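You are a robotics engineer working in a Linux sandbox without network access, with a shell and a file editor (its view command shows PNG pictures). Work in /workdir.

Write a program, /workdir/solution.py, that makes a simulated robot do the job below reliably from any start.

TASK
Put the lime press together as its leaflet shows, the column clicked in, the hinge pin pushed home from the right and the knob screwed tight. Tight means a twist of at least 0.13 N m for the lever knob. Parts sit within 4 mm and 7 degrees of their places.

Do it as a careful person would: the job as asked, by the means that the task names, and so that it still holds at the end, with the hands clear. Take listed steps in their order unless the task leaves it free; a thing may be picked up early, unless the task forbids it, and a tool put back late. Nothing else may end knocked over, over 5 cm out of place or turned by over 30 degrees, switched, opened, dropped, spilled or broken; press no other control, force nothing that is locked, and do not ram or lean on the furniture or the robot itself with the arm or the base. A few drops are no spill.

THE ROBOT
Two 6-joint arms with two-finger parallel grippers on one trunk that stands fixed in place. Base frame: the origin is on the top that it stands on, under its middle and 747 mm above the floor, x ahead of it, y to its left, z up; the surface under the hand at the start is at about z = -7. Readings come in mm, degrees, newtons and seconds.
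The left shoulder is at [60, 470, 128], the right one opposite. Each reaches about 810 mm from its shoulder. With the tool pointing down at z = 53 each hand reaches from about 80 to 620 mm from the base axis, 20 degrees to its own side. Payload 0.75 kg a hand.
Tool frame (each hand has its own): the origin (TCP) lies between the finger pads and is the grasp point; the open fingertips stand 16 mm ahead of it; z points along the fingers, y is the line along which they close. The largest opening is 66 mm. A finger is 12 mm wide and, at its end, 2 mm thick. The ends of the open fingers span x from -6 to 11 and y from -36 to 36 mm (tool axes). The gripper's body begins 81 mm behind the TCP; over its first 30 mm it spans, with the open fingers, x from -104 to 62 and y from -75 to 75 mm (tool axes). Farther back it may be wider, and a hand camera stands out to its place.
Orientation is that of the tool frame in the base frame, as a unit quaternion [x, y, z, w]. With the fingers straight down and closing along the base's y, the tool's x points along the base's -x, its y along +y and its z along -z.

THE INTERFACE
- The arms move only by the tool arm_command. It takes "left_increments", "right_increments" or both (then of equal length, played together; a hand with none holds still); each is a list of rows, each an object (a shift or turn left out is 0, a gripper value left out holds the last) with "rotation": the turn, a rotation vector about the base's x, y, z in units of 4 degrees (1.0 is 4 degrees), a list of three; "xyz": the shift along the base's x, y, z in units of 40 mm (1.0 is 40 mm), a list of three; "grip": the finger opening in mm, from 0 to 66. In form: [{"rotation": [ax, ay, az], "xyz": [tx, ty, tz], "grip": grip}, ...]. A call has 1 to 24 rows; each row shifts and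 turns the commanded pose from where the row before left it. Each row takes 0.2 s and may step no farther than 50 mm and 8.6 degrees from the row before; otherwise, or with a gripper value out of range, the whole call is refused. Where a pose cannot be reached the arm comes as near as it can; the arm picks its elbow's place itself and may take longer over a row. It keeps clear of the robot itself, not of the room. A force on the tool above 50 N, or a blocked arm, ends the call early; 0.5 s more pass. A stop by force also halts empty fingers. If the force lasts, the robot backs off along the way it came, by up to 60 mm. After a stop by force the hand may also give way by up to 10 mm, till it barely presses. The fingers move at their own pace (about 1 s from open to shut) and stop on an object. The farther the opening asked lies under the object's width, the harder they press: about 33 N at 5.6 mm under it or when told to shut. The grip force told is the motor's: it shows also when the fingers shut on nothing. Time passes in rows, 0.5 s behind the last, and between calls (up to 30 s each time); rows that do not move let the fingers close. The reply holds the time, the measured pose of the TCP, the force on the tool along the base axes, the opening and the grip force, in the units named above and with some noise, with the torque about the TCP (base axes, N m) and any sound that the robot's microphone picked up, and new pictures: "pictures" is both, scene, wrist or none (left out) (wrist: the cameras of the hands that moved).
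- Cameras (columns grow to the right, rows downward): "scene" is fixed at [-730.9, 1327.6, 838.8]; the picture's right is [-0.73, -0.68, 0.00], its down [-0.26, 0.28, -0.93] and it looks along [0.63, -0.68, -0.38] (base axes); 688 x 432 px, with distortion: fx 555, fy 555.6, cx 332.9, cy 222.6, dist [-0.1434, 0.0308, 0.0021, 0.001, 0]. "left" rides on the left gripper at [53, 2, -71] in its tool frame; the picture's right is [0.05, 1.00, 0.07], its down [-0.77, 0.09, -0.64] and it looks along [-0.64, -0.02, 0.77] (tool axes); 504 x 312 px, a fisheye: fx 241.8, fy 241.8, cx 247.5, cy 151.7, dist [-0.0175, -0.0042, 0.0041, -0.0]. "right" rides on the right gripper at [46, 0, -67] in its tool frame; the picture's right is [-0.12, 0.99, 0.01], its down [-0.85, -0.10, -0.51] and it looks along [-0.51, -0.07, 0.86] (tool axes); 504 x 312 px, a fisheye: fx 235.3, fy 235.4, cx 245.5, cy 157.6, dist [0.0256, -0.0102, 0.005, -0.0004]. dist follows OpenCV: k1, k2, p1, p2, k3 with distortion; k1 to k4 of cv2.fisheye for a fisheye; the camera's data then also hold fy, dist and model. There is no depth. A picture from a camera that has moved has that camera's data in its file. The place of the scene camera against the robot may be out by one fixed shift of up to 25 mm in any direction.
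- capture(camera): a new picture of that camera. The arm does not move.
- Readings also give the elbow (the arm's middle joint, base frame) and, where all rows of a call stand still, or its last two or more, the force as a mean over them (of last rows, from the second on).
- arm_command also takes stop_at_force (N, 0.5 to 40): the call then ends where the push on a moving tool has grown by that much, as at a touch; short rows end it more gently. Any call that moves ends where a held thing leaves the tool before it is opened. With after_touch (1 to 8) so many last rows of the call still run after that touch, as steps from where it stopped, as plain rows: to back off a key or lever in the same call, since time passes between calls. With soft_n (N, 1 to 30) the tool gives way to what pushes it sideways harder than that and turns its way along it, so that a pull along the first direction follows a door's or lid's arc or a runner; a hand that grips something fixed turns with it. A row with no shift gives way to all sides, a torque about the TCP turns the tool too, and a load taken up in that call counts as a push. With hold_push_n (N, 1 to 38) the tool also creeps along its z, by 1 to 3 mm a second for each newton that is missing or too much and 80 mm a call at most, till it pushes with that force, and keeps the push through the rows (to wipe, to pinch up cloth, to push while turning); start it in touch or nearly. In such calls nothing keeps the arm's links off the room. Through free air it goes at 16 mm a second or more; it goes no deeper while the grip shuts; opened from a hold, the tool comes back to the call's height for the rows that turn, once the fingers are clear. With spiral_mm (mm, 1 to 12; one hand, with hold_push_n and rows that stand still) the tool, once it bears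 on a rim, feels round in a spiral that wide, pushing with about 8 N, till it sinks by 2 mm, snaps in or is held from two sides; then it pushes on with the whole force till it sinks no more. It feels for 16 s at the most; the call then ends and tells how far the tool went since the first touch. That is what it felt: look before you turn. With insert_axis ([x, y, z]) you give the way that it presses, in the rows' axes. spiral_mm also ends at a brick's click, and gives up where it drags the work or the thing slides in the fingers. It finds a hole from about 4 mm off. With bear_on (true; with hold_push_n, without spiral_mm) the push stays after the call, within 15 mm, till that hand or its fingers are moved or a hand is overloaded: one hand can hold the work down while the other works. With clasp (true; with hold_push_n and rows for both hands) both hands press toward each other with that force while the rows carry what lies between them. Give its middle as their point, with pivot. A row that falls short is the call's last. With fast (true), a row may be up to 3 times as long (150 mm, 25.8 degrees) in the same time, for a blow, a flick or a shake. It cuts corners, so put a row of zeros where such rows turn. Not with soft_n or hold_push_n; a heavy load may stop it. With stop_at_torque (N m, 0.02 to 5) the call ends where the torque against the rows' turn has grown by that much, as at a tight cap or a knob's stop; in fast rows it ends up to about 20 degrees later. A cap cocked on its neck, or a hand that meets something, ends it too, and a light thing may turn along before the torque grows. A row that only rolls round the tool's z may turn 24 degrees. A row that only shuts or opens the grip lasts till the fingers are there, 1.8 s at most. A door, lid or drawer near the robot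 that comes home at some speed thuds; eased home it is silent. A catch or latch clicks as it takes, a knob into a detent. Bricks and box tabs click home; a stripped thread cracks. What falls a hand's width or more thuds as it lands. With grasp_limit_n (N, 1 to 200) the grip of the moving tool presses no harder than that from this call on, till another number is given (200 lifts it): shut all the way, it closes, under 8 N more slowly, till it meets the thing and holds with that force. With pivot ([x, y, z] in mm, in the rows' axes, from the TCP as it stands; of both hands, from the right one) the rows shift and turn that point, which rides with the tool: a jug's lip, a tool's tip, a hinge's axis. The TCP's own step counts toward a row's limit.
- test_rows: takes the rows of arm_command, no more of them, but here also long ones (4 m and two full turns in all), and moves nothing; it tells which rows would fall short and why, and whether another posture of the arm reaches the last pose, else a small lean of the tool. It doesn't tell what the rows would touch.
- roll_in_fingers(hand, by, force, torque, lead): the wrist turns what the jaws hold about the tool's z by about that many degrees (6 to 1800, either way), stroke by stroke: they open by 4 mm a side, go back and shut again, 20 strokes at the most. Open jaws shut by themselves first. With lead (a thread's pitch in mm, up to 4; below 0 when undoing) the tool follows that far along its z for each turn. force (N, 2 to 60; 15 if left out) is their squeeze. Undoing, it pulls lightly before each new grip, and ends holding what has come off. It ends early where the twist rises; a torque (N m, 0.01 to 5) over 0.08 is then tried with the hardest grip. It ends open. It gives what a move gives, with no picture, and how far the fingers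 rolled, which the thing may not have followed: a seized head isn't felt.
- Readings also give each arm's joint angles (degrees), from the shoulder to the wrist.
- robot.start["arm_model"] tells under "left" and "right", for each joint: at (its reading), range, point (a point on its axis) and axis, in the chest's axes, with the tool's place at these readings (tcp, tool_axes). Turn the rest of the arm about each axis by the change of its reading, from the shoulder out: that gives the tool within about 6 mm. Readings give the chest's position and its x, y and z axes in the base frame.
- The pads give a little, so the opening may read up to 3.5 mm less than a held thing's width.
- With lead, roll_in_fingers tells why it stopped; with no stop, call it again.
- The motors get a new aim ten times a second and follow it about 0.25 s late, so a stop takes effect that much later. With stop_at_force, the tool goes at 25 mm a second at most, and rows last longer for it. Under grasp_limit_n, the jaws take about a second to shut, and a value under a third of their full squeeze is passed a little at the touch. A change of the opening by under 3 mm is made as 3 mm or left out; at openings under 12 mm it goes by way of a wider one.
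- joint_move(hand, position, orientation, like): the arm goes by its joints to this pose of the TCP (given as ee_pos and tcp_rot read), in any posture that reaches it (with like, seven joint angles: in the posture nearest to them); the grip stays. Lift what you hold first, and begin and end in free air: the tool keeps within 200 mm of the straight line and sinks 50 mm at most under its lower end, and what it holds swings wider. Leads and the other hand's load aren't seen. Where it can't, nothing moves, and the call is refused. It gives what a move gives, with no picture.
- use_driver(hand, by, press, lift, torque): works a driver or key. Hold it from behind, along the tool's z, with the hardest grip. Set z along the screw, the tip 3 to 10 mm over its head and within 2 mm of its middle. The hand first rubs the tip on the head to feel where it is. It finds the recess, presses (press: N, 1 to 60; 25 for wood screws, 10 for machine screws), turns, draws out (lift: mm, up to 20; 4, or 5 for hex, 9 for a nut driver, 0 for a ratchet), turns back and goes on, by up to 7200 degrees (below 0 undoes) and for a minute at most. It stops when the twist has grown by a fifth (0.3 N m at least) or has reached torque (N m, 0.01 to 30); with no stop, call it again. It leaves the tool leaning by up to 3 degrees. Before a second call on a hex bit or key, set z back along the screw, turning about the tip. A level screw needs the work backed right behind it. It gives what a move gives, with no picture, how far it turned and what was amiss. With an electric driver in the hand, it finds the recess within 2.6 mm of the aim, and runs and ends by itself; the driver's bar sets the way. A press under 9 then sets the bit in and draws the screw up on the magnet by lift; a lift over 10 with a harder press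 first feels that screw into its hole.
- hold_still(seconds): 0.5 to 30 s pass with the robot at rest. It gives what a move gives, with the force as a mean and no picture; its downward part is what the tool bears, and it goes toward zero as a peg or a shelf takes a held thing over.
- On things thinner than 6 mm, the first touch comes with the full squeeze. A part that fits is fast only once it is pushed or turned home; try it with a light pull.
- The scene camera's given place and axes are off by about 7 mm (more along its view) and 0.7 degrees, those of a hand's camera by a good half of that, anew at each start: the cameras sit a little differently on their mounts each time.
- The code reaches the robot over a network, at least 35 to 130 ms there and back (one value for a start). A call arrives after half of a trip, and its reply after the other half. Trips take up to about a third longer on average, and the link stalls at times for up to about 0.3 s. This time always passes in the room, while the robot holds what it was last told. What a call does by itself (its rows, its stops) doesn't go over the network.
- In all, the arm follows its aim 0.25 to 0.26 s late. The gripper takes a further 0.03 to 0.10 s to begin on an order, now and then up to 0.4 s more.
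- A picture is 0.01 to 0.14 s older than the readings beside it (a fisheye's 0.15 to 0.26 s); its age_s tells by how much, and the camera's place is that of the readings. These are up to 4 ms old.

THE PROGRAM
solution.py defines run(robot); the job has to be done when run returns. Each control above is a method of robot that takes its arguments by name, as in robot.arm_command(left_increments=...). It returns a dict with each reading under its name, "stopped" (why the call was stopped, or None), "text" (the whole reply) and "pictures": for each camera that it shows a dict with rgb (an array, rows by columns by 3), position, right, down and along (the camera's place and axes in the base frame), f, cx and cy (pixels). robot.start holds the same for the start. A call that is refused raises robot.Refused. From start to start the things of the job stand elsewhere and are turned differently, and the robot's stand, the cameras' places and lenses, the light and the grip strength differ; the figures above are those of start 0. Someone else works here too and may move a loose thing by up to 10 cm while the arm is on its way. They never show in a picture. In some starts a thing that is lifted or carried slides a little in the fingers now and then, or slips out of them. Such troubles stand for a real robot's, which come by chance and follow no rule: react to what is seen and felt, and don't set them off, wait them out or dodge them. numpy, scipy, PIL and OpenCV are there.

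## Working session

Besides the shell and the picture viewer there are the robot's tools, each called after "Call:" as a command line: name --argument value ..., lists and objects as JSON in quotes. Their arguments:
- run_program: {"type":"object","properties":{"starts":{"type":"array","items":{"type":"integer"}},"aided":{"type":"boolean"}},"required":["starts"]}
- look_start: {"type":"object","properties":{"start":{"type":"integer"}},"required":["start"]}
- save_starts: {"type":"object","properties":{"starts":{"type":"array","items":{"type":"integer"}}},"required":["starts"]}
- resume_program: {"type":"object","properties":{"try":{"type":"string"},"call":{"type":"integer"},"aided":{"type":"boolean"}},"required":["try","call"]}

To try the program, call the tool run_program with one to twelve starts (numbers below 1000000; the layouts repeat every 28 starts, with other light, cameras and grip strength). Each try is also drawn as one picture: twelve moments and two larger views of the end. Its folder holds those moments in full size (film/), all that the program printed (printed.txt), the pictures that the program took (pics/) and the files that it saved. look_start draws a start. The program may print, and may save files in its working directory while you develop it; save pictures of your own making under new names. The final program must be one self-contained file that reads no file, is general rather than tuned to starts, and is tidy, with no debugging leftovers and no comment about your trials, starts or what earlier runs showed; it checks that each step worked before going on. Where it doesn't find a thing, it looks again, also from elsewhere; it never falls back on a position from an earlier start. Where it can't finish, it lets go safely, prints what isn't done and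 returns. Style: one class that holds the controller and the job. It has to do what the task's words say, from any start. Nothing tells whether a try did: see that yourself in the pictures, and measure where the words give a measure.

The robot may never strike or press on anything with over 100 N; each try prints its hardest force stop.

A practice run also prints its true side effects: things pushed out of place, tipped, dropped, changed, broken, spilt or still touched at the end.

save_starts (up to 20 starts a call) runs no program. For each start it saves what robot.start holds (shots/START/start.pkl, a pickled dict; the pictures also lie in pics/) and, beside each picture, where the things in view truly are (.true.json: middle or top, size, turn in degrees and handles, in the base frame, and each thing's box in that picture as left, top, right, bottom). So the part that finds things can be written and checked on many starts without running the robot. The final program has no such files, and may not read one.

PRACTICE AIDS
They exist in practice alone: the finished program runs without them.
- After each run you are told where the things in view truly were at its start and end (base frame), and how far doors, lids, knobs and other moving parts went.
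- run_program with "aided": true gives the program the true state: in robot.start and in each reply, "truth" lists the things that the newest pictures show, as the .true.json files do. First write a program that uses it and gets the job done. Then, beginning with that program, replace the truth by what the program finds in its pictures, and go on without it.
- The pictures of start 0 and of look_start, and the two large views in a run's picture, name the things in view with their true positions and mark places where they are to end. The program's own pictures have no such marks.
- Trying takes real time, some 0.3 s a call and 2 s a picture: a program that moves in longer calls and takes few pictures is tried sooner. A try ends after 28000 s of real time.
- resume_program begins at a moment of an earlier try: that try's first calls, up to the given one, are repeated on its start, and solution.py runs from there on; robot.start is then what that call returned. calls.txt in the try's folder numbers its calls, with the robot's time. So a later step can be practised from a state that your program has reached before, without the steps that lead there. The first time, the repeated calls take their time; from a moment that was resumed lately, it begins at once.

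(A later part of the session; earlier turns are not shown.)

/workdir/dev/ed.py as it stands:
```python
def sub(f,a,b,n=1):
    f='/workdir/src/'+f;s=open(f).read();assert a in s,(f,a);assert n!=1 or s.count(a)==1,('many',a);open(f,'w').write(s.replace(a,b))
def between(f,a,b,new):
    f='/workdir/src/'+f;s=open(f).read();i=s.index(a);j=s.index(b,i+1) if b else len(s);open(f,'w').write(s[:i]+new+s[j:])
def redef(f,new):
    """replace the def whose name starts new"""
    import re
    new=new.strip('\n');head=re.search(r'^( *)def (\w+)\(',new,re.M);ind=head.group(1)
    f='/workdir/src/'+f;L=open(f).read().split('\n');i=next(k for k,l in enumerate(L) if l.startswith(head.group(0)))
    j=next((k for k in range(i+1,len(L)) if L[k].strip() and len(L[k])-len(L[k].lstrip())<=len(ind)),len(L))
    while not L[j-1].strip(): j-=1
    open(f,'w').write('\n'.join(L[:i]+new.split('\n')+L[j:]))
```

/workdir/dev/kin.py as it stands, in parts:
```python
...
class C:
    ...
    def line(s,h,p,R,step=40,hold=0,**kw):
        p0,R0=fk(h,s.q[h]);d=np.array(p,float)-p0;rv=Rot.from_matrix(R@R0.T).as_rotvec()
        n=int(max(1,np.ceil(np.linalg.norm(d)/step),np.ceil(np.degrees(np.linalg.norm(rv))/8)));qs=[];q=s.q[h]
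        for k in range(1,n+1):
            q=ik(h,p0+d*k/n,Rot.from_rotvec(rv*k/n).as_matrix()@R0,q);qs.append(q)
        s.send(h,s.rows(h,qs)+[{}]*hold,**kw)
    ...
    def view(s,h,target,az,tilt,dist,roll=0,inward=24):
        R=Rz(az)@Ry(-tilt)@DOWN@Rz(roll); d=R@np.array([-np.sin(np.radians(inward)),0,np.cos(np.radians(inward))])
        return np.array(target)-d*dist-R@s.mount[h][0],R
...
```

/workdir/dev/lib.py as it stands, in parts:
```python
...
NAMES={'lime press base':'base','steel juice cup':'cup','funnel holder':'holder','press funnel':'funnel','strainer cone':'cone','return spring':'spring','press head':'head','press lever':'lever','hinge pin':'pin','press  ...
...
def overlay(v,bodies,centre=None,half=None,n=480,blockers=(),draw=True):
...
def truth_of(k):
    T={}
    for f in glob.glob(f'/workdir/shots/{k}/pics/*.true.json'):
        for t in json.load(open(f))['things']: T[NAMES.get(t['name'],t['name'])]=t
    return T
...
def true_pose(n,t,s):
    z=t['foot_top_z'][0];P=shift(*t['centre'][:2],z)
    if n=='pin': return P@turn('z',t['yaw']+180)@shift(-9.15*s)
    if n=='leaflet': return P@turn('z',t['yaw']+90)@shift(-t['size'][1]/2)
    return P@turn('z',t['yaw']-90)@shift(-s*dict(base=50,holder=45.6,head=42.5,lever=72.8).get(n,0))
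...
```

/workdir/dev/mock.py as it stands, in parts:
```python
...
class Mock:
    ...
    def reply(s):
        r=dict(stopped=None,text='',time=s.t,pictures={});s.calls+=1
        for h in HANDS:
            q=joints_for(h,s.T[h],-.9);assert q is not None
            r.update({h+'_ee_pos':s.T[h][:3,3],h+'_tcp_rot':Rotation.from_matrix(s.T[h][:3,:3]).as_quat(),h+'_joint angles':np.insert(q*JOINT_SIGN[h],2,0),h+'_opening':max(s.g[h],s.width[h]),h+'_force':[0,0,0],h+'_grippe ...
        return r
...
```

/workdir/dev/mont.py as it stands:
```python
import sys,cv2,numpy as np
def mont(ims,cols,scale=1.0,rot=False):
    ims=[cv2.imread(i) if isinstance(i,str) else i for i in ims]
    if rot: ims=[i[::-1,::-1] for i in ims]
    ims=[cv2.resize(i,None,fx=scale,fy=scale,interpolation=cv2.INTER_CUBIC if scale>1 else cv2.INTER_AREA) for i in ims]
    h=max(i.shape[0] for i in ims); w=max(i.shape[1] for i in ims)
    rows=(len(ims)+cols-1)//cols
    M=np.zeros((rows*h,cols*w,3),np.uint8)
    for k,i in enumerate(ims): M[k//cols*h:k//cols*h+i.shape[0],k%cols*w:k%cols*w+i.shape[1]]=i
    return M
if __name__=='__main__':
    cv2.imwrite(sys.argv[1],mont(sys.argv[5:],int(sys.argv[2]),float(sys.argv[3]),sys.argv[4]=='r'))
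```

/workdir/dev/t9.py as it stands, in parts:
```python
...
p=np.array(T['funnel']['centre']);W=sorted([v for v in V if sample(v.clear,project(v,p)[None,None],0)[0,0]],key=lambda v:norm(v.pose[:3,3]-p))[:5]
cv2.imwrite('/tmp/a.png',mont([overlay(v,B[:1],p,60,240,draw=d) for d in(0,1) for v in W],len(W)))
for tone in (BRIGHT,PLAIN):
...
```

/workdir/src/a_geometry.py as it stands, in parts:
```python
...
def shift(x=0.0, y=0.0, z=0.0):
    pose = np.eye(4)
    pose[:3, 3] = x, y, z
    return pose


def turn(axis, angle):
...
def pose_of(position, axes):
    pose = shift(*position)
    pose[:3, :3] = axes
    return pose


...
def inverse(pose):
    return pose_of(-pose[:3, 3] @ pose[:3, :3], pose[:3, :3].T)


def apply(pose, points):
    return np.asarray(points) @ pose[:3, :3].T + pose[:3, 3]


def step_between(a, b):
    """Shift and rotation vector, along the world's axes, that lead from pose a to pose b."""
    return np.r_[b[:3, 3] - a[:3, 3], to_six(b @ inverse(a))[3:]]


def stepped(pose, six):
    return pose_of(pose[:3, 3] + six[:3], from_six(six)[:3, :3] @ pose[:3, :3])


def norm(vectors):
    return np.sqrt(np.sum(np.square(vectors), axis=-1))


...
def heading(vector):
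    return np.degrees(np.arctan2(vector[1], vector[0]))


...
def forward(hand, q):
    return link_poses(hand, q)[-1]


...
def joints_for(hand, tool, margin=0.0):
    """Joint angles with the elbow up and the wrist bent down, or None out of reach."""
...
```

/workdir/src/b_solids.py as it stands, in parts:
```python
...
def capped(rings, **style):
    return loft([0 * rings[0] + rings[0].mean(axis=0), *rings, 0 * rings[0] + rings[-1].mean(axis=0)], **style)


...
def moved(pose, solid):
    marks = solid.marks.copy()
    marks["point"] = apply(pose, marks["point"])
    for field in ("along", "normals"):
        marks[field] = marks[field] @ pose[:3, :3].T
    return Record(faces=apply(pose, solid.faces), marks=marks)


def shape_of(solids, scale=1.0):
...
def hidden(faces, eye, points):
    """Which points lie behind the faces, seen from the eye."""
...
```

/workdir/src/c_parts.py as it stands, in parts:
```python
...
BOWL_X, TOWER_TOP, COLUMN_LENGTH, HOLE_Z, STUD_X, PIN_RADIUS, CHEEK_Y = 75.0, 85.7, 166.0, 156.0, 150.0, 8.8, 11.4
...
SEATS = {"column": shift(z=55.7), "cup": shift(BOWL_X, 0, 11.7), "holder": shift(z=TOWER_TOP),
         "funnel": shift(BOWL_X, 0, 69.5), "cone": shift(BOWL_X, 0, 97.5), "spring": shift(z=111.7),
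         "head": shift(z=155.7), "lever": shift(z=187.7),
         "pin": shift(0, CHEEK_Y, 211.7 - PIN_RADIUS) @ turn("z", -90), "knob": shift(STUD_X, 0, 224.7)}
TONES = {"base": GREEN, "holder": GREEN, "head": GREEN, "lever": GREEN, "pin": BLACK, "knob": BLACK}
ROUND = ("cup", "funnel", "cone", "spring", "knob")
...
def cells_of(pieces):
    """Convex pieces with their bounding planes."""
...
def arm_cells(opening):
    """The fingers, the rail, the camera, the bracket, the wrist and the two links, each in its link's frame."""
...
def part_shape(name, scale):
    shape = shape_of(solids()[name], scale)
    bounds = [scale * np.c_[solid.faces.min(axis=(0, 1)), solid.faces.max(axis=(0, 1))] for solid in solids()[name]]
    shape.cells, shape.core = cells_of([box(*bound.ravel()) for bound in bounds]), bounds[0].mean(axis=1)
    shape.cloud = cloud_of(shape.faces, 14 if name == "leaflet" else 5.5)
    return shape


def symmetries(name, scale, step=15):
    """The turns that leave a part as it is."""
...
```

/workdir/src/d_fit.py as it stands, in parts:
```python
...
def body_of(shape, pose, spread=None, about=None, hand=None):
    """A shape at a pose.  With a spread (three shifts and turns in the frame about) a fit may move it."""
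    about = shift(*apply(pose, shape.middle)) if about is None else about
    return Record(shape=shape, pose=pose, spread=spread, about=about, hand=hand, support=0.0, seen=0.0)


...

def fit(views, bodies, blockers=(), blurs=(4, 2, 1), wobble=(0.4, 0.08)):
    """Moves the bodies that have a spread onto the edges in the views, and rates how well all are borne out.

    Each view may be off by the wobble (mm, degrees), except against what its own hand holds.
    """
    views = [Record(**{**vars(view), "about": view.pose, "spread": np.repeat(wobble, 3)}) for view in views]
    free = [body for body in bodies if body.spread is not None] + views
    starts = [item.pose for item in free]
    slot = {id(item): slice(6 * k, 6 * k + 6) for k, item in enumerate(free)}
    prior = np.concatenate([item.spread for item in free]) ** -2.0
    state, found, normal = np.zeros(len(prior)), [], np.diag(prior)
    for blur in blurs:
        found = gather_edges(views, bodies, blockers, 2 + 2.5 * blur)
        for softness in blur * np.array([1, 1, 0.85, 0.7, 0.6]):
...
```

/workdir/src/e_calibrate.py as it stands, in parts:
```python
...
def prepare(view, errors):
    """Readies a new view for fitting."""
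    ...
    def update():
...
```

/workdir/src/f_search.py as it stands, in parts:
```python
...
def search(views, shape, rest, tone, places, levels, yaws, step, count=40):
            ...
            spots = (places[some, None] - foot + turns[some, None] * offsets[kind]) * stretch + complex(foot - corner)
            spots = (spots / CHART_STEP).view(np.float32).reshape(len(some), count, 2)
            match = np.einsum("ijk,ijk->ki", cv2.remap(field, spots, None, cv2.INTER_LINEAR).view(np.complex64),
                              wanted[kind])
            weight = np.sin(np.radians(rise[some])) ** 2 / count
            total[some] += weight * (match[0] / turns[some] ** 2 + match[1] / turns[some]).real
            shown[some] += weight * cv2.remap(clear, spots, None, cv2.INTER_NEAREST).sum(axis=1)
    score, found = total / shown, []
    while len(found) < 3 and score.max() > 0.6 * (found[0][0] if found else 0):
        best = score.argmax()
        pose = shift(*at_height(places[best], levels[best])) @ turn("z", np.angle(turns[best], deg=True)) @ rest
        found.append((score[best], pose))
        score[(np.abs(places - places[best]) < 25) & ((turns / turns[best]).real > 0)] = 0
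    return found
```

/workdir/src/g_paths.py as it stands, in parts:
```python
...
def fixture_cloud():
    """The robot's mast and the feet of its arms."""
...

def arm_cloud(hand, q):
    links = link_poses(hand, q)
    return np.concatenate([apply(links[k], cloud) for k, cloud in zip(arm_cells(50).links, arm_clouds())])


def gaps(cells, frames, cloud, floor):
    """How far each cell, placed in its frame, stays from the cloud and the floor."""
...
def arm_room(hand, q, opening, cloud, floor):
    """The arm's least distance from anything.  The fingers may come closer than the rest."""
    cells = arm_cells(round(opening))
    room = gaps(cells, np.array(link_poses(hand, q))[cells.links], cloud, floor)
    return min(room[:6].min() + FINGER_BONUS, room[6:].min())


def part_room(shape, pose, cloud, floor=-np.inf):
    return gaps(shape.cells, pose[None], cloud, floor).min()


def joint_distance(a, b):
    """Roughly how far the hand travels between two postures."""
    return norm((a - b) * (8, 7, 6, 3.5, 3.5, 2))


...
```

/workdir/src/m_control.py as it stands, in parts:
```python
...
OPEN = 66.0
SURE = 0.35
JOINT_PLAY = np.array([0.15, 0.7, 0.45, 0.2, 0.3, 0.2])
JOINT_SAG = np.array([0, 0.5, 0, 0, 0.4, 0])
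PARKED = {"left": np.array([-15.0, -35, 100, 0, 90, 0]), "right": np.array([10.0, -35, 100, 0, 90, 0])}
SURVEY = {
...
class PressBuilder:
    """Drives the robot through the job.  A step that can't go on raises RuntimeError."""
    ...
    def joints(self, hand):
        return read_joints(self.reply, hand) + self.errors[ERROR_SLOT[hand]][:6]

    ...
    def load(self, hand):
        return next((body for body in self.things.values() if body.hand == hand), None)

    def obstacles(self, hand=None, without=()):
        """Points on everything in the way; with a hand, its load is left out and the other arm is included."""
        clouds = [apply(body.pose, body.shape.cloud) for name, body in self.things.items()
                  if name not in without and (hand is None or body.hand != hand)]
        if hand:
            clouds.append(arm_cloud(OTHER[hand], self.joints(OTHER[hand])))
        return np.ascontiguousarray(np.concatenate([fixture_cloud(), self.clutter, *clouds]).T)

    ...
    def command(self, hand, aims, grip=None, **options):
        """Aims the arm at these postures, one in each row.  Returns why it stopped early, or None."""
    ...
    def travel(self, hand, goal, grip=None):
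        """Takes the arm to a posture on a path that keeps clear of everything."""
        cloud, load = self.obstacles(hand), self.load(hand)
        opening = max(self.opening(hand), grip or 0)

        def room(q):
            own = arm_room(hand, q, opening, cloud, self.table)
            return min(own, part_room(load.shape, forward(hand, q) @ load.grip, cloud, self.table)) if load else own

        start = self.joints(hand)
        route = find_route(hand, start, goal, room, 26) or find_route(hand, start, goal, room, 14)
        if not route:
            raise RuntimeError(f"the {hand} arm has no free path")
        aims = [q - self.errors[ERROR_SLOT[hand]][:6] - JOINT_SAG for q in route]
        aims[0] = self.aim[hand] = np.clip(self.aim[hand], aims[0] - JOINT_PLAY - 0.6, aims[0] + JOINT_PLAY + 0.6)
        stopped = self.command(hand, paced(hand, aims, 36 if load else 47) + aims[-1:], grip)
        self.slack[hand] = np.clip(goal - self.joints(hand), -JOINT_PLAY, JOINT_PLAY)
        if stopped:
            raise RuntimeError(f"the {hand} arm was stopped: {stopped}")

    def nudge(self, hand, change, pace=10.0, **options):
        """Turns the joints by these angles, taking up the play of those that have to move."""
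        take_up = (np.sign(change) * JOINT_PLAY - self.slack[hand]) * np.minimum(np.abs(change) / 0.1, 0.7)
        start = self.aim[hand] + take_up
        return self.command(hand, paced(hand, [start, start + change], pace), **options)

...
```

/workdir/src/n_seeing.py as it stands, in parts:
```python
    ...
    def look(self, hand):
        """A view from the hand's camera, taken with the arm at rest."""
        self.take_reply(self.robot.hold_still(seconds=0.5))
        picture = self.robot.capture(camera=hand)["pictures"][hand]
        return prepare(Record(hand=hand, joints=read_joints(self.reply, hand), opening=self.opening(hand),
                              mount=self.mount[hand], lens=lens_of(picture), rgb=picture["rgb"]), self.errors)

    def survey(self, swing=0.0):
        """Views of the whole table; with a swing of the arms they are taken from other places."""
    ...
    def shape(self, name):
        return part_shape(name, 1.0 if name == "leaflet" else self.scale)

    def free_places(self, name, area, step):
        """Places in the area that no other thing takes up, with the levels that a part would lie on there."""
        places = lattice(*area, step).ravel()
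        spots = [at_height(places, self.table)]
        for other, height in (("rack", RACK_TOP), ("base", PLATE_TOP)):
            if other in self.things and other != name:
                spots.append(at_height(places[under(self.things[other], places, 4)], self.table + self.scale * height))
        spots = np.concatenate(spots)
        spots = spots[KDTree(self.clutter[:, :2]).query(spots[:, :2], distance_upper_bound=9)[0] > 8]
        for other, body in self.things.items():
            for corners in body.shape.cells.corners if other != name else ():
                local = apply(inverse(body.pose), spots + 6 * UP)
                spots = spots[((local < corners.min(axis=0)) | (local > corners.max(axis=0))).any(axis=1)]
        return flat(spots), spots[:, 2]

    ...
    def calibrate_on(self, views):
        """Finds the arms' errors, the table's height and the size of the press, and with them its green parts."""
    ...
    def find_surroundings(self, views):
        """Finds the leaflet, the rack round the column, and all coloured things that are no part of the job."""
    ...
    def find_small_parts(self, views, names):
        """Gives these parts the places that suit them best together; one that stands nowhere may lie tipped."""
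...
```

```bash
cd /workdir/dev && python3 - <<'E'
from ed import *
sub('f_search.py','len(found) < 3','len(found) < 4')
sub('n_seeing.py','''        spots = np.concatenate(spots)
        spots = spots[KDTree(self.clutter[:, :2]).query(spots[:, :2], distance_upper_bound=9)[0] > 8]''','''        spots, taken = np.concatenate(spots), KDTree(np.r_[self.clutter, fixture_cloud()])
        spots = spots[taken.query(spots + 12 * UP, distance_upper_bound=16)[0] > 15]''')
open('/workdir/src/h_grips.py','w').write('''

# ---------------------------------------------------------------- ways to hold the parts

PAD = np.array([2.5, 0, 10])
BACK_OFF = 45.0
# The spot between the pads, the width there, the headings and the best tilt of the tool, and the grip's demerit.
PINCHES = {
    "base": [((0, 0, 68), 40.9, (90, 270), 10, 0), ((0, 0, 68), 35, (0, 180), 10, 1)],
    "column": [((0, 0, 90), 14, (0,), 45, 0), ((0, 0, 125), 14, (0,), 35, 1), ((0, 0, 105), 20, (90,), 40, 2)],
    "cup": [((0, 0, 34), 51, (0,), 20, 0)],
    "holder": [((0, 0, 14), 29.5, (0, 180), 40, 0), ((32, 0, 9), 17.8, (0, 180), 30, 4)],
    "funnel": [((0, 0, 34), 58.8, (0,), 10, 0), *(((0, y, 37), 1.9, (0,), 5, 1) for y in (-28.45, 28.45))],
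    "cone": [((0, 0, 10), 36.4, (0,), 15, 0)],
    "spring": [((0, 0, 31), 30.8, (0,), 30, 0)],
    "head": [((0, 0, 19), 29.5, (0, 180), 25, 0), ((36, 0, 29), 18, (0, 180), 20, 3)],
    "lever": [((x, 0, 31), 14.8, (0, 180), 30, abs(x - 50) / 30) for x in (36, 55, 76, 100, 125)],
    "pin": [((-7, 0, 9.3), 17.6, (0,), 0, 0), ((-7, 0, 9.3), 17.6, (180,), 0, 2)],
    "knob": [((-2.5, 0, 16.5), 31.2, (0,), 0, 0)],
}


@functools.cache
def grips_for(name, scale):
    """The poses of the tool in a part's frame in which it can hold the part, the best first."""
    cloud, grips = part_shape(name, scale).cloud.T, []
    for spot, width, headings, best, demerit in PINCHES[name]:
        opening = min(scale * width + 14, 66)
        cells = cells_of(arm_cells(round(opening)).corners[:10].reshape(-1, 2, 4, 3))
        for way, tilt in itertools.product(headings, range(-180, 180, 10)):
            tool = shift(*scale * np.array(spot)) @ turn("z", way) @ turn("y", -best - tilt) @ DOWN @ shift(*-PAD)
            room = gaps(cells, tool[None], cloud, -np.inf)
            if room[:6].min() > 2 and room[6:].min() > 7:
                grips.append(Record(tool=tool, width=scale * width, opening=opening, tilt=tilt,
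                                    cost=demerit + min((tilt / 18) ** 2, 4 + abs(tilt) / 30)))
    return sorted(grips, key=lambda grip: grip.cost)


def strain(q):
    """How awkward a posture is."""
    if q is None or q[4] < 14 or q[2] < 26:
        return np.inf
    excess = (50 - q[2]) / 15, (35 - q[4]) / 15, (q[4] - 110) / 10, (abs(q[3]) - 60) / 35, (abs(q[5]) - 140) / 20
    return np.sum(np.maximum(excess, 0) ** 2) + (q[3] / 120) ** 2 + (q[5] / 300) ** 2


def easiest(hand, tools, lift, opening, cloud, floor, limit=np.inf):
    """Which of the tool's poses is easiest to reach, also backed off and lifted: its cost and its index."""
    options = []
    for index, tool in enumerate(tools):
        if tool[2, 2] < -0.3 and strain(joints_for(hand, tool, 5)) < limit:
            stations = (tool, tool @ shift(z=-BACK_OFF), shift(*lift) @ tool, shift(*lift / 2) @ tool)
            postures = [joints_for(hand, station, 5) for station in stations]
            options.append((max(map(strain, postures)), index, postures))
    best = None
    for cost, index, postures in sorted(options):
        total = cost
        for q in postures:
            if total < limit:
                room = arm_room(hand, q, opening, cloud, floor - 1)
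                total = max(total, cost + (max(20 - room, 0) / 6) ** 2 if room > 9 else np.inf)
        if total < limit:
            limit, best = total, index
    return (np.inf, None) if best is None else (limit, best)
''')
E
cat > t10.py <<'E'
from lib import *
s=1.06
LIFT=dict(column=(0,0,55),cup=(0,0,30),holder=(0,0,160),funnel=(0,0,50),cone=(0,0,35),spring=(0,0,135),head=(0,0,90),lever=(0,0,48),pin=(0,50,0),knob=(0,0,35))
H=dict(column='left',cup='right',holder='right',funnel='left',cone='right',spring='right',head='right',lever='left',pin='left',knob='right')
if sys.argv[1]=='-135':
  for n in PINCHES: print(n,len(grips_for(n,s)),end=' ')
def cost(B):
    cl=[fixture_cloud(),apply(B,part_shape('base',s).cloud)];out=[]
    for n,S in SEATS.items():
        S=B@pose_of(s*S[:3,3],S[:3,:3]);cloud=np.ascontiguousarray(np.concatenate(cl).T);best=9.4
        for g in grips_for(n,s):
            if g.cost>=best or n=='knob' and g.tilt: break
            up=shift(z=15) if n=='holder' else np.eye(4)
            c,i=easiest(H[n],[up@S@y@g.tool for y in symmetries(n,s)[:24]],s*B[:3,:3]@LIFT[n]-up[:3,3],g.width+8,cloud,0,best-g.cost);best=min(best,c+g.cost)
        out.append(best);cl.append(apply(S,part_shape(n,s).cloud))
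    return ''.join(f'{c:.0f}' for c in out).replace('0','.')
for yaw in map(int,sys.argv[1:]):
    print('\nyaw',yaw,'y=100,50,0,-50,-100,-150,-200')
    for x in (180,240,300,360,420): print(x,*[cost(shift(x,y)@turn('z',yaw)) for y in (100,50,0,-50,-100,-150,-200)])
E
time (python3 t10.py -135 -105 > /tmp/o1 2>&1 & python3 t10.py -75 -45 -15 > /tmp/o2 2>&1; wait); cat /tmp/o1 /tmp/o2
```

```text
base 80 column 75 cup 36 holder 98 funnel 44 cone 19 spring 36 head 104 lever 236 pin 72 knob 36 
yaw -135 y=100,50,0,-50,-100,-150,-200
180 .172311.62 .37231..6. ..7231..6. ..7441.19. ..7641.49. 1.7831.99. 5.7931.99.
240 ..72311.69 ..7231..6. ..7231.19. ..7431.29. 1.9531.89. 2.9831.99. 4.9951.99.
300 ..82324.69 ..7231..9. ..9231.29. 1.9451.79. 2.9651.99. 2.9951.99. 4.9951.99.
360 ..92324.99 ..72511291 1.9351.89. 2.9551.99. 2.9751.99. 319951.99. 6.9951.99.
420 1.92356599 2.83524999 2.9451.99. 2.9551.99. 219851.99. 419951.99. 9.9951.99.

yaw -105 y=100,50,0,-50,-100,-150,-200
180 ..9251..6. ..9251..6. .19351..6. .19651.16. ..9951.26. ..9951.46. ..9951.79.
240 ..9251..6. ..9251..6. ..9451..6. ..9651.16. ..9951.26. ..9931.59. 1.7931.99.
300 ..92512.69 ..9251..6. ..9451.16. ..9651.26. ..9931.49. 1.7931.89. 3.7941.99.
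360 ..92324.69 ..74511161 ..9531.27. ..9831.49. 1.7931.79. 2.7931.99. 9.7941.99.
420 .193346179 ..94324299 ..76311491 1.7931.89. 2.7931.99. 9.7941.99. 9.7941.99.

yaw -75 y=100,50,0,-50,-100,-150,-200
180 ..72311.61 ..7231..6. ..7631..6. ..7941..6. ..7941.16. ..7941.36. ..7941.66.
240 ..72312.69 ..7231..6. ..7741..6. ..7941..6. ..7941.26. ..7941.46. 1.7941.96.
300 ..92325.69 ..75411.69 ..7841..6. ..7941.16. ..7941.26. ..7941.46. 1.7941.97.
360 .193428.69 ..96415.69 ..79411169 ..7941.26. ..7941.46. 1.7941.86. 3.7941.99.
420 ..95549169 ..98429169 ..99416269 ..79412469 ..7941.772 1.7941.99. 9.7941.99.

yaw -45 y=100,50,0,-50,-100,-150,-200
180 ..92416.69 ..72411.69 ..7341..6. ..7641.16. ..7841.26. ..7941.46. 1.5941.96.
240 ..92419.69 ..92416.69 ..75411.69 ..7741.16. ..7941.26. ..1941.46. 1.1941.96.
300 ..92919.69 ..95419.69 ..97416169 ..7941.169 ..2941.36. ..1941.66. 2.1941.96.
360 ..94929.69 ..97519.69 ..99419169 ..99418269 ..29411469 ..1941.769 2.1941.961
420 .199549.69 ..99529.69 ..99519169 ..99519369 ..59419569 1.19411969 9.1941.999

yaw -15 y=100,50,0,-50,-100,-150,-200
180 1.92519.79 ..92519.79 ..92412.79 ..7441.279 1.7541.57. 2.7741.98. 3.7941.99.
240 ..92519.79 ..92519.79 ..12412179 ..1441.279 ..1641.679 2.2841.97. 4.7941.99.
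300 .192519.79 ..92519.79 ..14514179 ..1641.279 1.1841.779 4.1941.979 6.1941.992
360 .292529.69 .194519169 ..26515169 ..18511469 1.1941.869 5.1941.989 9.1941.999
420 .495949169 .296629169 .148519269 ..19512569 2.19511969 9.1951.979 9.1941.999
real	0m21.760s
user	0m38.134s
sys	0m0.095s
```

```bash
cd /workdir/dev && python3 - <<'E'
from ed import *
sub('h_grips.py','((0, 0, 14), 29.5, (0, 180), 40, 0)','((0, 0, 18), 29.5, (0, 180), 45, 0)')
sub('h_grips.py','total = max(total, cost + (max(20 - room, 0) / 6) ** 2 if room > 9 else np.inf)','total = max(total, cost + (max(18 - room, 0) / 6) ** 2 if room > 9 else np.inf)')
sub('c_parts.py','TONES = {','''# What guides each part into its seat, and how far from the seat the two begin to overlap.
GUIDES = {"column": ("base", 30), "cup": ("base", 3), "holder": ("column", 136), "funnel": ("holder", 26),
          "cone": ("funnel", 10), "spring": ("column", 110), "head": ("column", 66), "lever": ("column", 22.4),
          "pin": ("lever", 32), "knob": ("lever", 12)}
# How far from its seat the fingers leave a part at the latest.
SHORT = {"holder": 8.0, "pin": 9.0}
TONES = {''')
sub('d_fit.py','''def fit(views, bodies, blockers=(), blurs=(4, 2, 1), wobble=(0.4, 0.08)):''','''def fit(views, bodies, blockers=(), blurs=(4, 2, 1), leader=None):''')
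sub('d_fit.py','''    Each view may be off by the wobble (mm, degrees), except against what its own hand holds.
    """
    views = [Record(**{**vars(view), "about": view.pose, "spread": np.repeat(wobble, 3)}) for view in views]''','''    Each view may be a little off, except against what its own hand holds.  With a leader, things are placed
    as that hand sees them.
    """
    wobble = {hand: np.repeat((0.4, 0.08), 3) * (1 if leader is None else 0.1 if hand == leader else 3)
              for hand in HANDS}
    views = [Record(**{**vars(view), "about": view.pose, "spread": wobble[view.hand]}) for view in views]''')
sub('g_paths.py','def arm_cloud(hand, q):','''@functools.cache
def hand_shape(opening):
    return shape_of([capped(list(corners.reshape(2, 4, 3)), trust=0) for corners in arm_cells(opening).corners[:10]])


def arm_cloud(hand, q):''')
open('/workdir/src/o_planning.py','w').write('''    # ------------------------------------------------------------ planning

    def in_press(self, name):
        return pose_of(self.scale * SEATS[name][:3, 3], SEATS[name][:3, :3]) if name in SEATS else np.eye(4)

    def seat(self, name):
        """Where a part belongs, going by the part that guides it."""
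        guide = GUIDES[name][0]
        return self.things[guide].pose @ inverse(self.in_press(guide)) @ self.in_press(name)

    def reach(self, hand, name, pose, grip, cloud, seated=False, limit=np.inf):
        """The cost of taking or leaving a part at a pose with a grip, and the part's turn that suits this best."""
        way = -pose[:3, 0] if seated and name == "pin" else UP
        short = SHORT.get(name, 0) * seated
        lift = self.scale * GUIDES[name][1] + 22 - short if seated else LIFT + 15 * (name == "column")
        poses = [pose @ spin for spin in symmetries(name, self.scale)]
        cost, index = easiest(hand, [shift(*short * way) @ pose @ grip.tool for pose in poses], lift * way,
                              min(grip.width + 6, OPEN) if seated else grip.opening, cloud, self.table, limit)
        return cost, None if index is None else poses[index]

    def ways_to_take(self, name, pose, without=()):
        """The hands and grips that can take a part from a pose, the easiest first."""
        cloud, ways = self.obstacles(without=[name, *without]), []
        for hand, grip in itertools.product(HANDS, grips_for(name, self.scale)):
            cost, turned = self.reach(hand, name, pose, grip, cloud)
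            if turned is not None:
                ways.append(Record(hand=hand, grip=grip, start=turned, cost=cost + grip.cost))
        return sorted(ways, key=lambda way: way.cost)

    def best_move(self, name, ways, goal, cloud, seated=False, limit=np.inf):
        """The best of the ways to take a part that also bring it to the goal, or None."""
        best = None
        for way in ways:
            if way.cost < limit and not (seated and abs(way.grip.tilt) > (0 if name == "knob" else 40)):
                cost, turned = self.reach(way.hand, name, goal, way.grip, cloud, seated, limit - way.cost)
                if turned is not None:
                    limit = way.cost + cost
                    best = Record(**{**vars(way), "cost": limit, "spin": inverse(goal) @ turned, "goal": turned})
        return best

    def site_for_press(self):
        """A pose for the base in which both arms can work on the press, and the parts that lie in its way."""
        base, sites = self.shape("base"), []
        lying = {name: apply(self.things[name].pose, self.shape(name).cloud).T for name in SEATS if name != "column"}
        fixed = self.obstacles(without=["base", *lying])
        for x, y, yaw in itertools.product(range(160, 420, 20), range(-120, 100, 15), range(-150, -20, 15)):
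            pose = shift(x, y, self.table) @ turn("z", yaw)
            spans = [norm(apply(pose, (self.scale * ahead, 0, 0))[:2] - SHOULDER[hand][:2]) - easy for hand, ahead, easy
                     in (("left", BOWL_X, 560), ("left", 0, 520), ("right", 0, 520), ("right", STUD_X, 440))]
            cost = np.sum((np.maximum(spans, 0) / 30) ** 2) + ((yaw + 105) / 35) ** 2
            if cost < 15 and part_room(base, pose, fixed) > 14:
                blocking = [name for name, cloud in lying.items() if part_room(base, pose, cloud) < 16]
                sites.append(Record(pose=pose, blocking=blocking, cost=cost + DETOUR * len(blocking)))
        ways = {name: self.ways_to_take(name, self.things[name].pose, ["base", *list(SEATS)[:k]])
                for k, name in enumerate(SEATS)}
        tried = []
        for site in sorted(sites, key=lambda site: site.cost):
            if len(tried) < 16 and all(norm(step_between(site.pose, other.pose)) > 30 for other in tried):
                cloud = np.c_[fixture_cloud().T, apply(site.pose, base.cloud).T]
                for name in SEATS:
                    seat = site.pose @ self.in_press(name)
                    move = self.best_move(name, ways[name], seat, cloud, True, 2 * DETOUR)
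                    site.cost += 0 if name in site.blocking else move.cost if move else 2 * DETOUR
                    cloud = np.c_[cloud, apply(seat, self.shape(name).cloud).T]
                tried.append(site)
        if not tried:
            raise RuntimeError("there is no room for the press")
        return min(tried, key=lambda site: site.cost)

''')
sub('m_control.py','SURE = 0.35\n','SURE = 0.35\nLIFT = 40.0\nDETOUR = 5.0\n')
E
cat >> lib.py <<'E'
def true_world(k):
    from mock import Mock
    c=PressBuilder(Mock(k));T=truth_of(k);T.update(json.load(open('/workdir/dev/extra_truth.json')).get(str(k),{}) if os.path.exists('/workdir/dev/extra_truth.json') else {});T['leaflet']=T.get('lime press leaflet');c.scale=T['base']['size'][1]/160;c.table=T['base']['foot_top_z'][0]
    for n in ('base',*SEATS,'leaflet'):
        if T.get(n): c.things[n]=body_of(c.shape(n),true_pose(n,T[n],c.scale));c.things[n].pose[2,3]=max(c.things[n].pose[2,3],c.table)
    return c,T
E
cat > t11.py <<'E'
from lib import *
for k in range(28):
    c,T=true_world(k);r=T.get('rack');print(k,[n for n in SEATS if n not in c.things],r and (apply(inverse(true_pose('rack',r,1)),T['column']['centre'])[:2].round().tolist(),r['yaw']),T['column']['yaw'],end='|')
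E
python3 t11.py
```

```text
0 [] None 75.0|1 [] ([-68.0, -38.0], -96.0) 84.0|2 [] ([-71.0, -41.0], -82.0) 98.0|3 [] None 89.0|4 [] None 68.0|5 [] None 98.0|6 [] ([-70.0, -41.0], -110.0) 70.0|7 [] ([-71.0, -41.0], -87.0) 99.0|8 [] ([-67.0, -39.0], -99.0) 81.0|9 [] None 123.0|10 [] ([-64.0, -37.0], -91.0) 89.0|11 [] None 90.0|12 [] ([-67.0, -38.0], -80.0) 100.0|13 [] None -95.0|14 [] ([-73.0, -41.0], -81.0) -84.0|15 [] ([-66.0, -37.0], -107.0) 73.0|16 [] ([-66.0, -38.0], -91.0) 91.0|17 [] ([-73.0, -42.0], -84.0) 96.0|18 [] ([-73.0, -42.0], -86.0) -80.0|19 [] None 70.0|20 [] ([-69.0, -39.0], -95.0) 85.0|21 [] ([-66.0, -39.0], -86.0) 94.0|22 [] ([-71.0, -41.0], -79.0) 101.0|23 [] ([-69.0, -39.0], -93.0) -89.0|24 [] ([-69.0, -39.0], -87.0) 93.0|25 [] None 88.0|26 [] None 92.0|27 [] ([-72.0, -41.0], -93.0) 87.0|
```

```bash
cd /workdir/dev && python3 - <<'E'
s=open('lib.py').read()
s=s.replace("    return c,T\n","    y=T['column']['yaw']%180-270;c.things['rack']=body_of(c.shape('rack'),shift(*T['column']['centre'][:2],c.table)@turn('z',y)@shift(*-c.scale*COLUMN_IN_RACK[:2]))\n    return c,T\n")
open('lib.py','w').write(s)
E
cat > t11.py <<'E'
from lib import *
for k in map(int,sys.argv[1:]):
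    c,T=true_world(k);t=time.time();s=c.site_for_press();o=f'{k} t{time.time()-t:.0f} {s.pose[:2,3]} {heading(s.pose[:2,0]):.0f} {s.blocking} c{s.cost:.0f} '
    m=c.best_move('base',c.ways_to_take('base',c.things['base'].pose),s.pose,c.obstacles(without=['base',*s.blocking]));o+=f'base:{m and m.hand[0]}{m.cost if m else 99:.0f} '
    c.things['base'].pose=s.pose
    for n in SEATS:
        W=c.ways_to_take(n,c.things[n].pose);m=c.best_move(n,W,c.seat(n),c.obstacles(without=[n,*s.blocking]),True)
        o+=f'{n[:3]}:'+(f'{m.hand[0]}{m.cost:.0f} ' if m else f'NONE({len(W)}) ');c.things[n].pose=c.seat(n)
    print(o,flush=True)
E
time (python3 t11.py $(seq 0 13) > /tmp/o1 2>&1 & python3 t11.py $(seq 14 27) > /tmp/o2 2>&1; wait); cat /tmp/o1 /tmp/o2
```

```text
0 t8 [180.  30.] -105 [] c37 base:r0 col:l1 cup:r0 hol:NONE(20) fun:l2 con:l3 spr:r1 hea:r0 lev:l0 pin:NONE(0) kno:NONE(13) 
1 t6 [280.  15.] -75 [] c27 base:r0 col:l0 cup:r1 hol:r3 fun:l6 con:NONE(1) spr:r1 hea:l4 lev:NONE(8) pin:l4 kno:r0 
2 t9 [220. -30.] -90 ['funnel', 'cone'] c29 base:r0 col:l1 cup:r2 hol:NONE(13) fun:NONE(0) con:r2 spr:l2 hea:r1 lev:l0 pin:NONE(4) kno:r0 
3 t6 [160. -15.] -75 ['knob'] c40 base:r0 col:l1 cup:r0 hol:r4 fun:r5 con:r3 spr:r1 hea:NONE(0) lev:NONE(1) pin:l1 kno:NONE(0) 
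4 t7 [260.  15.] -105 [] c32 base:r0 col:l1 cup:l0 hol:NONE(10) fun:r4 con:r3 spr:l1 hea:NONE(0) lev:r3 pin:l2 kno:r1 
5 t9 [200.  75.] -135 ['funnel'] c19 base:r0 col:l1 cup:r2 hol:r1 fun:NONE(0) con:r2 spr:r0 hea:r0 lev:l1 pin:l3 kno:NONE(14) 
6 t6 [160.   0.] -75 ['cup'] c23 base:r0 col:l0 cup:r1 hol:NONE(9) fun:l3 con:r4 spr:r1 hea:r5 lev:l1 pin:l2 kno:r1 
7 t6 [300.   0.] -90 [] c35 base:r0 col:l1 cup:r0 hol:NONE(7) fun:l6 con:r3 spr:r1 hea:r9 lev:r1 pin:l3 kno:r0 
8 t7 [260.  45.] -90 [] c32 base:l0 col:l1 cup:r0 hol:r3 fun:l3 con:r3 spr:r1 hea:r7 lev:l3 pin:l2 kno:NONE(14) 
9 t9 [220.  15.] -150 ['lever'] c19 base:r0 col:l1 cup:l0 hol:r1 fun:l2 con:r3 spr:r1 hea:r0 lev:r4 pin:l4 kno:r0 
10 t9 [160. -30.] -30 [] c40 base:r0 col:l1 cup:r1 hol:NONE(0) fun:r2 con:r3 spr:r0 hea:r1 lev:l5 pin:l2 kno:NONE(7) 
11 t7 [200.  30.] -135 [] c13 base:r0 col:l1 cup:r0 hol:r1 fun:l2 con:r3 spr:r1 hea:r1 lev:r0 pin:l4 kno:NONE(16) 
12 t8 [160. -45.] -45 ['cone', 'knob'] c36 base:r0 col:l1 cup:r1 hol:NONE(14) fun:r2 con:r4 spr:r1 hea:r2 lev:r2 pin:l5 kno:NONE(0) 
13 t7 [160. -45.] -120 [] c23 base:r0 col:l1 cup:r4 hol:NONE(21) fun:l4 con:r3 spr:r1 hea:r0 lev:l1 pin:r2 kno:NONE(11) 
14 t9 [200. -15.] -75 ['cone'] c31 base:r0 col:l0 cup:r0 hol:NONE(0) fun:r2 con:NONE(0) spr:r1 hea:r7 lev:l1 pin:l3 kno:NONE(9) 
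15 t7 [240. -15.] -45 [] c31 base:r0 col:l1 cup:r1 hol:NONE(3) fun:r4 con:r4 spr:l1 hea:r2 lev:l3 pin:l3 kno:r0 
16 t6 [200.  60.] -150 [] c42 base:r0 col:l1 cup:r1 hol:NONE(4) fun:l2 con:r3 spr:r1 hea:NONE(1) lev:l1 pin:NONE(0) kno:l2 
17 t9 [280.  15.] -90 [] c30 base:r0 col:l1 cup:r0 hol:NONE(2) fun:r2 con:r3 spr:r1 hea:NONE(16) lev:l2 pin:l2 kno:NONE(18) 
18 t7 [160. -60.] -135 ['cup'] c46 base:r0 col:l1 cup:r6 hol:NONE(0) fun:r4 con:r3 spr:r1 hea:NONE(1) lev:l2 pin:l9 kno:NONE(14) 
19 t5 [200.  15.] -75 ['knob'] c27 base:r0 col:l0 cup:r0 hol:r3 fun:l4 con:r3 spr:r1 hea:r0 lev:r6 pin:NONE(0) kno:NONE(0) 
20 t7 [160.  15.] -75 ['cup', 'cone'] c39 base:r0 col:l0 cup:NONE(1) hol:r1 fun:l2 con:NONE(0) spr:r1 hea:NONE(0) lev:NONE(16) pin:l2 kno:r2 
21 t8 [160. -15.] -45 ['funnel'] c36 base:r1 col:l1 cup:r13 hol:r4 fun:r6 con:r2 spr:r1 hea:r2 lev:NONE(35) pin:l2 kno:r0 
22 t8 [160.  45.] -105 [] c19 base:r0 col:l1 cup:r0 hol:NONE(1) fun:l2 con:r3 spr:l1 hea:r0 lev:l1 pin:l2 kno:r0 
23 t7 [160.  60.] -75 ['cone'] c26 base:r1 col:l1 cup:l1 hol:NONE(11) fun:l2 con:NONE(0) spr:l1 hea:r4 lev:l1 pin:l2 kno:NONE(3) 
24 t6 [160.   0.] -105 ['holder'] c39 base:r0 col:l1 cup:r0 hol:NONE(0) fun:l1 con:r3 spr:l0 hea:NONE(0) lev:NONE(14) pin:l8 kno:NONE(10) 
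25 t6 [160.  60.] -105 ['lever'] c33 base:r0 col:l1 cup:r0 hol:NONE(19) fun:l2 con:r3 spr:r1 hea:r0 lev:NONE(0) pin:NONE(0) kno:NONE(4) 
26 t4 [160. -75.] -105 ['knob'] c44 base:r0 col:l0 cup:r2 hol:NONE(0) fun:l7 con:r3 spr:r1 hea:r0 lev:r1 pin:NONE(0) kno:NONE(6) 
27 t7 [200.   0.] -75 ['cone'] c35 base:r0 col:l0 cup:r0 hol:r2 fun:l6 con:NONE(0) spr:r11 hea:r0 lev:l3 pin:l7 kno:r1 
real	2m22.414s
user	4m32.963s
sys	0m1.294s
```

```bash
cd /workdir/dev && python3 - <<'E'
from ed import *
open('/workdir/src/p_handling.py','w').write('''    # ------------------------------------------------------------ measuring from close by

    def hands(self):
        return [body_of(hand_shape(round(self.opening(hand))), self.tool(hand)) for hand in HANDS]

    def measure(self, views, spreads, blurs):
        """Fits the named things to the views, as the first view's hand sees them, and returns the fitted copies."""
        bodies = []
        for name, spread in spreads.items():
            known = self.things[name]
            about = self.tool(known.hand) @ shift(*PAD) if known.hand else None
            bodies.append(body_of(known.shape, known.pose, np.array(spread), about, known.hand))
        others = [body for name, body in self.things.items() if name not in spreads]
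        fit(views, bodies, others + self.hands(), blurs, views[0].hand)
        return bodies

    def adopt(self, name, pose):
        body = self.things[name]
        body.pose = pose
        if body.hand:
            body.grip = inverse(self.tool(body.hand)) @ pose

    def follow_press(self, views):
        """Finds out how far the press as a whole has shifted."""
        base = self.things["base"].pose
        parts = [moved(inverse(base) @ self.things[name].pose, self.shape(name)) for name in self.done]
        press = body_of(shape_of(parts), base, np.array([4, 4, 1, 0.1, 0.1, 3]))
        others = [body for name, body in self.things.items() if name not in self.done]
        fit(views, [press], others + self.hands(), (6, 3, 1.5), views[0].hand)
        for name in self.done:
            self.things[name].pose = press.pose @ inverse(base) @ self.things[name].pose
        return press.support

    def post_watcher(self, hand, point, reserved):
        """Sends the other hand to where it sees the point from the side, clear of the reserved cloud."""
        other, options = OTHER[hand], []
        own_sight = heading(point - (self.tool(hand) @ self.mount[hand])[:3, 3])
        cloud = np.c_[self.obstacles(other), reserved.T]
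        for way, tilt, distance in itertools.product(range(0, 360, 15), (15, 30, 45), (80, 120, 170)):
            q = joints_for(other, shift(*point) @ turn("z", way) @ turn("y", -tilt) @ DOWN @ shift(z=-distance), 8)
            cost = strain(q) + 6 * np.cos(np.radians(way - own_sight)) ** 2 + distance / 40 + (45 - tilt) / 15
            options.append((cost, q))
        for cost, q in sorted(options, key=lambda option: option[0]):
            if cost < np.inf and arm_room(other, q, OPEN, cloud, self.table) > 30:
                eye, blocker = (forward(other, q) @ self.mount[other])[:3, 3], self.hands()[HANDS.index(hand)]
                if not hidden(apply(blocker.pose, blocker.shape.faces), eye, point[None])[0]:
                    self.travel(other, q, OPEN)
                    return [hand, other]
        return [hand]

    # ------------------------------------------------------------ taking and leaving

    def set_grip(self, hand, opening, **options):
        self.command(hand, [self.aim[hand]] * 4, opening, **options)

    def glide(self, hand, goal, pace=14.0):
        """Moves the tool straight to near the goal."""
        here = self.tool(hand)
        step = step_between(here, goal)
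        for share in np.linspace(0, 1, int(2 + norm(step[:3]) / 50))[1:]:
            posture = joints_for(hand, stepped(here, share * step))
            if posture is None or self.nudge(hand, posture - self.joints(hand), pace):
                raise RuntimeError(f"the {hand} arm can't go on")

    def take(self, name, move):
        hand, body = move.hand, self.things[name]
        body.pose = move.start
        self.travel(OTHER[hand], PARKED[OTHER[hand]])
        self.travel(hand, joints_for(hand, body.pose @ move.grip.tool @ shift(z=-BACK_OFF)), OPEN)
        found = self.measure([self.look(hand)], {name: (3, 3, 0.7, 1, 1, 3)}, (6, 3, 1.5))[0]
        self.adopt(name, found.pose)
        tool = body.pose @ move.grip.tool
        self.set_grip(hand, move.grip.opening)
        self.glide(hand, tool @ shift(z=-22))
        self.glide(hand, tool @ shift(z=-5))
        self.settle(hand, tool, (1.0, 1.0, 1.0))
        self.set_grip(hand, 0, grasp_limit_n=200)
        body.hand = hand
        self.adopt(name, body.pose)
        self.glide(hand, shift(z=LIFT + 15 * (name == "column")) @ self.tool(hand))
        found = self.measure([self.look(hand)], {name: IN_HAND}, (6, 3, 1.5))[0]
        self.adopt(name, found.pose)

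    def advance(self, hand, goal, way, point=None, step=4.0, patience=4.0):
        """Feeds the tool along the way to the goal and keeps it on that line.  Returns how far short it stuck."""
        offset = np.eye(4) if point is None else shift(*apply(inverse(self.tool(hand)), point))
        lag = 0.0
        while True:
            here = self.tool(hand) @ offset
            miss = step_between(here, goal @ offset)
            left = miss[:3] @ way
            if left < 0.4 or lag > patience:
                return left
            ahead = min(step, left + 0.3)
            wish = np.r_[0.7 * (miss[:3] - left * way) + ahead * way, 0.5 * miss[3:]]
            posture = joints_for(hand, stepped(here, wish) @ inverse(offset))
            if posture is None or self.nudge(hand, posture - self.joints(hand), 5):
                return left
            went = ((self.tool(hand) @ offset)[:3, 3] - here[:3, 3]) @ way
            lag = 0.0 if went > 0.6 * ahead else lag + ahead - went

    def let_go(self, hand):
        body = self.load(hand)
        self.set_grip(hand, self.opening(hand) + 9)
        body.hand = None
        self.glide(hand, self.tool(hand) @ shift(z=-BACK_OFF))

    def put_down(self, name, goal):
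        """Stands the held part on the table."""
        body = self.things[name]
        hand, tool = body.hand, goal @ inverse(body.grip)
        self.travel(hand, joints_for(hand, shift(z=LIFT) @ tool))
        self.glide(hand, shift(z=10) @ tool)
        self.advance(hand, shift(z=-4) @ tool, -UP, goal[:3, 3], 3, 3)
        self.let_go(hand)
        found = self.measure([self.look(hand)], {name: (3, 3, 0.7, 1, 1, 3)}, (6, 3, 1.5))[0]
        self.adopt(name, found.pose)

    def line_up(self, name, spin):
        body, (guide, depth) = self.things[name], GUIDES[name]
        hand, depth = body.hand, self.scale * depth

        def way():
            return self.seat(name)[:3, 0] if name == "pin" else -self.seat(name)[:3, 2]

        def tool(gap):
            return shift(*-(depth + gap) * way()) @ self.seat(name) @ spin @ inverse(body.grip)

        nose = self.scale * np.array(NOSES.get(name, (0, 0, 0)))
        self.travel(hand, joints_for(hand, tool(22)))
        sweep = [tool(0), tool(-depth), tool(-depth) @ shift(z=-BACK_OFF)]
        reserved = [arm_cloud(hand, joints_for(hand, pose)) for pose in sweep]
        reserved += [apply(pose @ body.grip, body.shape.cloud) for pose in sweep[:2]]
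        watchers = self.post_watcher(hand, apply(tool(-3) @ body.grip, nose), np.concatenate(reserved))
        for gap, blurs in ((10, (6, 3, 1.5)), (4, (3, 1.5, 1)), (2, (2, 1, 1))):
            views = [self.look(watcher) for watcher in watchers]
            if gap == 10:
                self.follow_press(views)
            found = self.measure(views, {name: IN_HAND, guide: (1, 1, 0.7, 0.3, 0.3, 0.7)}, blurs)
            self.adopt(name, found[0].pose)
            self.adopt(guide, found[1].pose)
            self.advance(hand, tool(gap), way(), apply(body.pose, nose), 6 if gap == 10 else 3, 10)
        self.settle(hand, tool(2), (0.3, 1.0, 0.7), apply(tool(2) @ body.grip, nose), way())
        return Record(tool=tool(-depth), way=way(), nose=apply(body.pose, nose), depth=depth, watchers=watchers)

''')
sub('m_control.py','DETOUR = 5.0\n','DETOUR = 5.0\nIN_HAND = (1.5, 0.7, 1.5, 1, 3, 1.5)\n')
sub('c_parts.py','TONES = {','# The point of a part that goes in first, where that is not its origin.\nNOSES = {"lever": (0, 0, 11.6), "pin": (32, 0, PIN_RADIUS)}\nTONES = {')
sub('m_control.py','''        cloud, load = self.obstacles(hand), self.load(hand)
''','''        if goal is None:
            raise RuntimeError(f"the {hand} arm can't reach its place")
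        if joint_distance(self.joints(hand), goal) < 15 and grip is None:
            return
        cloud, load = self.obstacles(hand), self.load(hand)
''')
E
cat > harness.py <<'E'
"""Development wrapper: counts calls, logs them, saves states and fits."""
import lib,traceback
from lib import *
class Spy:
    def __init__(s,r,n=0): s.r=r;s.start=r.start;s.Refused=r.Refused;s.n=n;s.log=[];s.truth={}
    def __getattr__(s,k):
        def f(**kw):
            rep=getattr(s.r,k)(**kw);s.n+=1;s.log.append((s.n,k,kw,{a:b for a,b in rep.items() if a not in('pictures','truth')}))
            for t in rep.get('truth') or []: s.truth[NAMES.get(t['name'],t['name'])]=t
            if rep.get('stopped'): say(s.n,'STOPPED',rep['stopped'])
            for l in rep['text'].split('\n'):
                if 'sound' in l.lower() or 'hear' in l.lower(): say(s.n,'SOUND',l[:200])
            return rep
        return f
_out=None
def say(*a):
    global _out
    if _out is None: _out=open('log.txt','a')
    print(*[np.round(x,2) if isinstance(x,(float,np.ndarray)) else x for x in a],file=_out,flush=True)
def raw(v): return Record(**{k:x for k,x in vars(v).items() if k not in('image','clear')})
class Dev(PressBuilder):
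    def __init__(s,robot,state=None):
        s.shots=[]
        if state is None: super().__init__(Spy(robot))
        else: s.restore(pickle.load(open(state,'rb')) if isinstance(state,str) else state);s.robot=Spy(robot,s.n) if robot else None;s.reply=robot.start if robot else s.last
    def state(s):
        d={k:x for k,x in vars(s).items() if k not in('robot','reply','things','shots')}
        d['things']={n:Record(**{**vars(b),'shape':None}) for n,b in s.things.items()};d['n']=s.robot.n;d['last']={a:b for a,b in s.reply.items() if a not in('pictures','truth')};return pickle.loads(pickle.dumps(d))
    def restore(s,d):
        vars(s).update(d)
        for n,b in s.things.items(): b.shape=s.shape(n)
    def save(s,tag): pickle.dump(s.state(),open(f'state_{tag}.pkl','wb'));say('== saved',tag,'call',s.robot.n,'t',s.reply['time'],'cpu',time.process_time())
    def measure(s,views,spreads,*a,**k):
        B=super().measure(views,spreads,*a,**k)
        if s.robot:
            pickle.dump((s.state(),[raw(v) for v in views],spreads,a,[b.pose for b in B]),open(f'm{s.robot.n:04d}.pkl','wb'))
            say(s.robot.n,'measure',*[f'{n} sup{b.support:.2f} seen{b.seen:.0f} d{b.change.round(1)}' for n,b in zip(spreads,B)])
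        return B
    def follow_press(s,*a,**k):
        p=s.things['base'].pose;r=super().follow_press(*a,**k);say('press',r,step_between(p,s.things['base'].pose));return r
    def settle(s,hand,goal,*a,**k):
        n=s.robot.n;r=super().settle(hand,goal,*a,**k);say(s.robot.n,'settle',r,s.robot.n-n,step_between(s.tool(hand),goal));return r
    def advance(s,hand,goal,*a,**k):
        n=s.robot.n;r=super().advance(hand,goal,*a,**k);say(s.robot.n,'advance left',r,'calls',s.robot.n-n,step_between(s.tool(hand),goal),'F',s.reply[hand+'_force']);return r
    def set_grip(s,hand,*a,**k):
        r=super().set_grip(hand,*a,**k);say(s.robot.n,'grip',a,s.opening(hand),s.reply[hand+'_gripper_force']);return r
def guarded(c,f):
    try: f()
    except Exception: say(traceback.format_exc(-4));print('FAILED',traceback.format_exc(-1)[-200:])
    pickle.dump(c.robot.log,open('calls.pkl','wb'))
def shot(path):
    st,V,spreads,a,poses=pickle.load(open(path,'rb'));c=Dev(None,st);return c,[prepare(v,c.errors) for v in V],spreads,a,poses
E
cat > show.py <<'E'
"""show.py RUN call[:zoomhalf] ... : overlays of saved measurements"""
from harness import *
d=glob.glob(f'/workdir/runs/{sys.argv[1]}*')[0];ims=[]
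for a in sys.argv[2:]:
    n=int(a.rstrip('rn'));c,V,sp,_,poses=shot(f'{d}/m{n:04d}.pkl');B=[body_of(c.shape(k),p) for k,p in zip(sp,poses)]
    for v in V:
        im=overlay(v,B,n=504,blockers=[b for k,b in c.things.items() if k not in sp]+c.hands(),draw='n' not in a);cv2.putText(im,f'{n} {v.hand}',(4,14),0,.5,(255,255,255));ims.append(im)
cv2.imwrite('/tmp/a.png',mont(ims,min(len(ims),2 if len(ims)<5 else 3)))
E
cat > ../solution.py <<'E'
import sys; sys.path.insert(0,'/workdir/dev')
from harness import *
def run(robot):
    c=Dev(robot)
    def job():
        V=c.survey();c.calibrate_on(V);c.find_surroundings(V);c.find_small_parts(V,(*ROUND,'pin'));del V;c.done=['base'];c.save('survey')
        site=c.site_for_press();say(site)
        m=c.best_move('base',c.ways_to_take('base',c.things['base'].pose),site.pose,c.obstacles(without=['base']))
        c.take('base',m);c.put_down('base',m.goal);c.save('base')
        n='column';m=c.best_move(n,c.ways_to_take(n,c.things[n].pose),c.seat(n),c.obstacles(without=[n]),True)
        c.take(n,m);c.line=L=c.line_up(n,m.spin);c.save('lined')
        c.advance(m.hand,shift(z=-8)@L.tool,L.way,L.nose,3,8)
        c.measure([c.look(h) for h in L.watchers],{n:IN_HAND,'base':(1,1,1,.3,.3,.7)},(2,1));c.save('in')
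    guarded(c,job)
E
```

```text
(no output)
```

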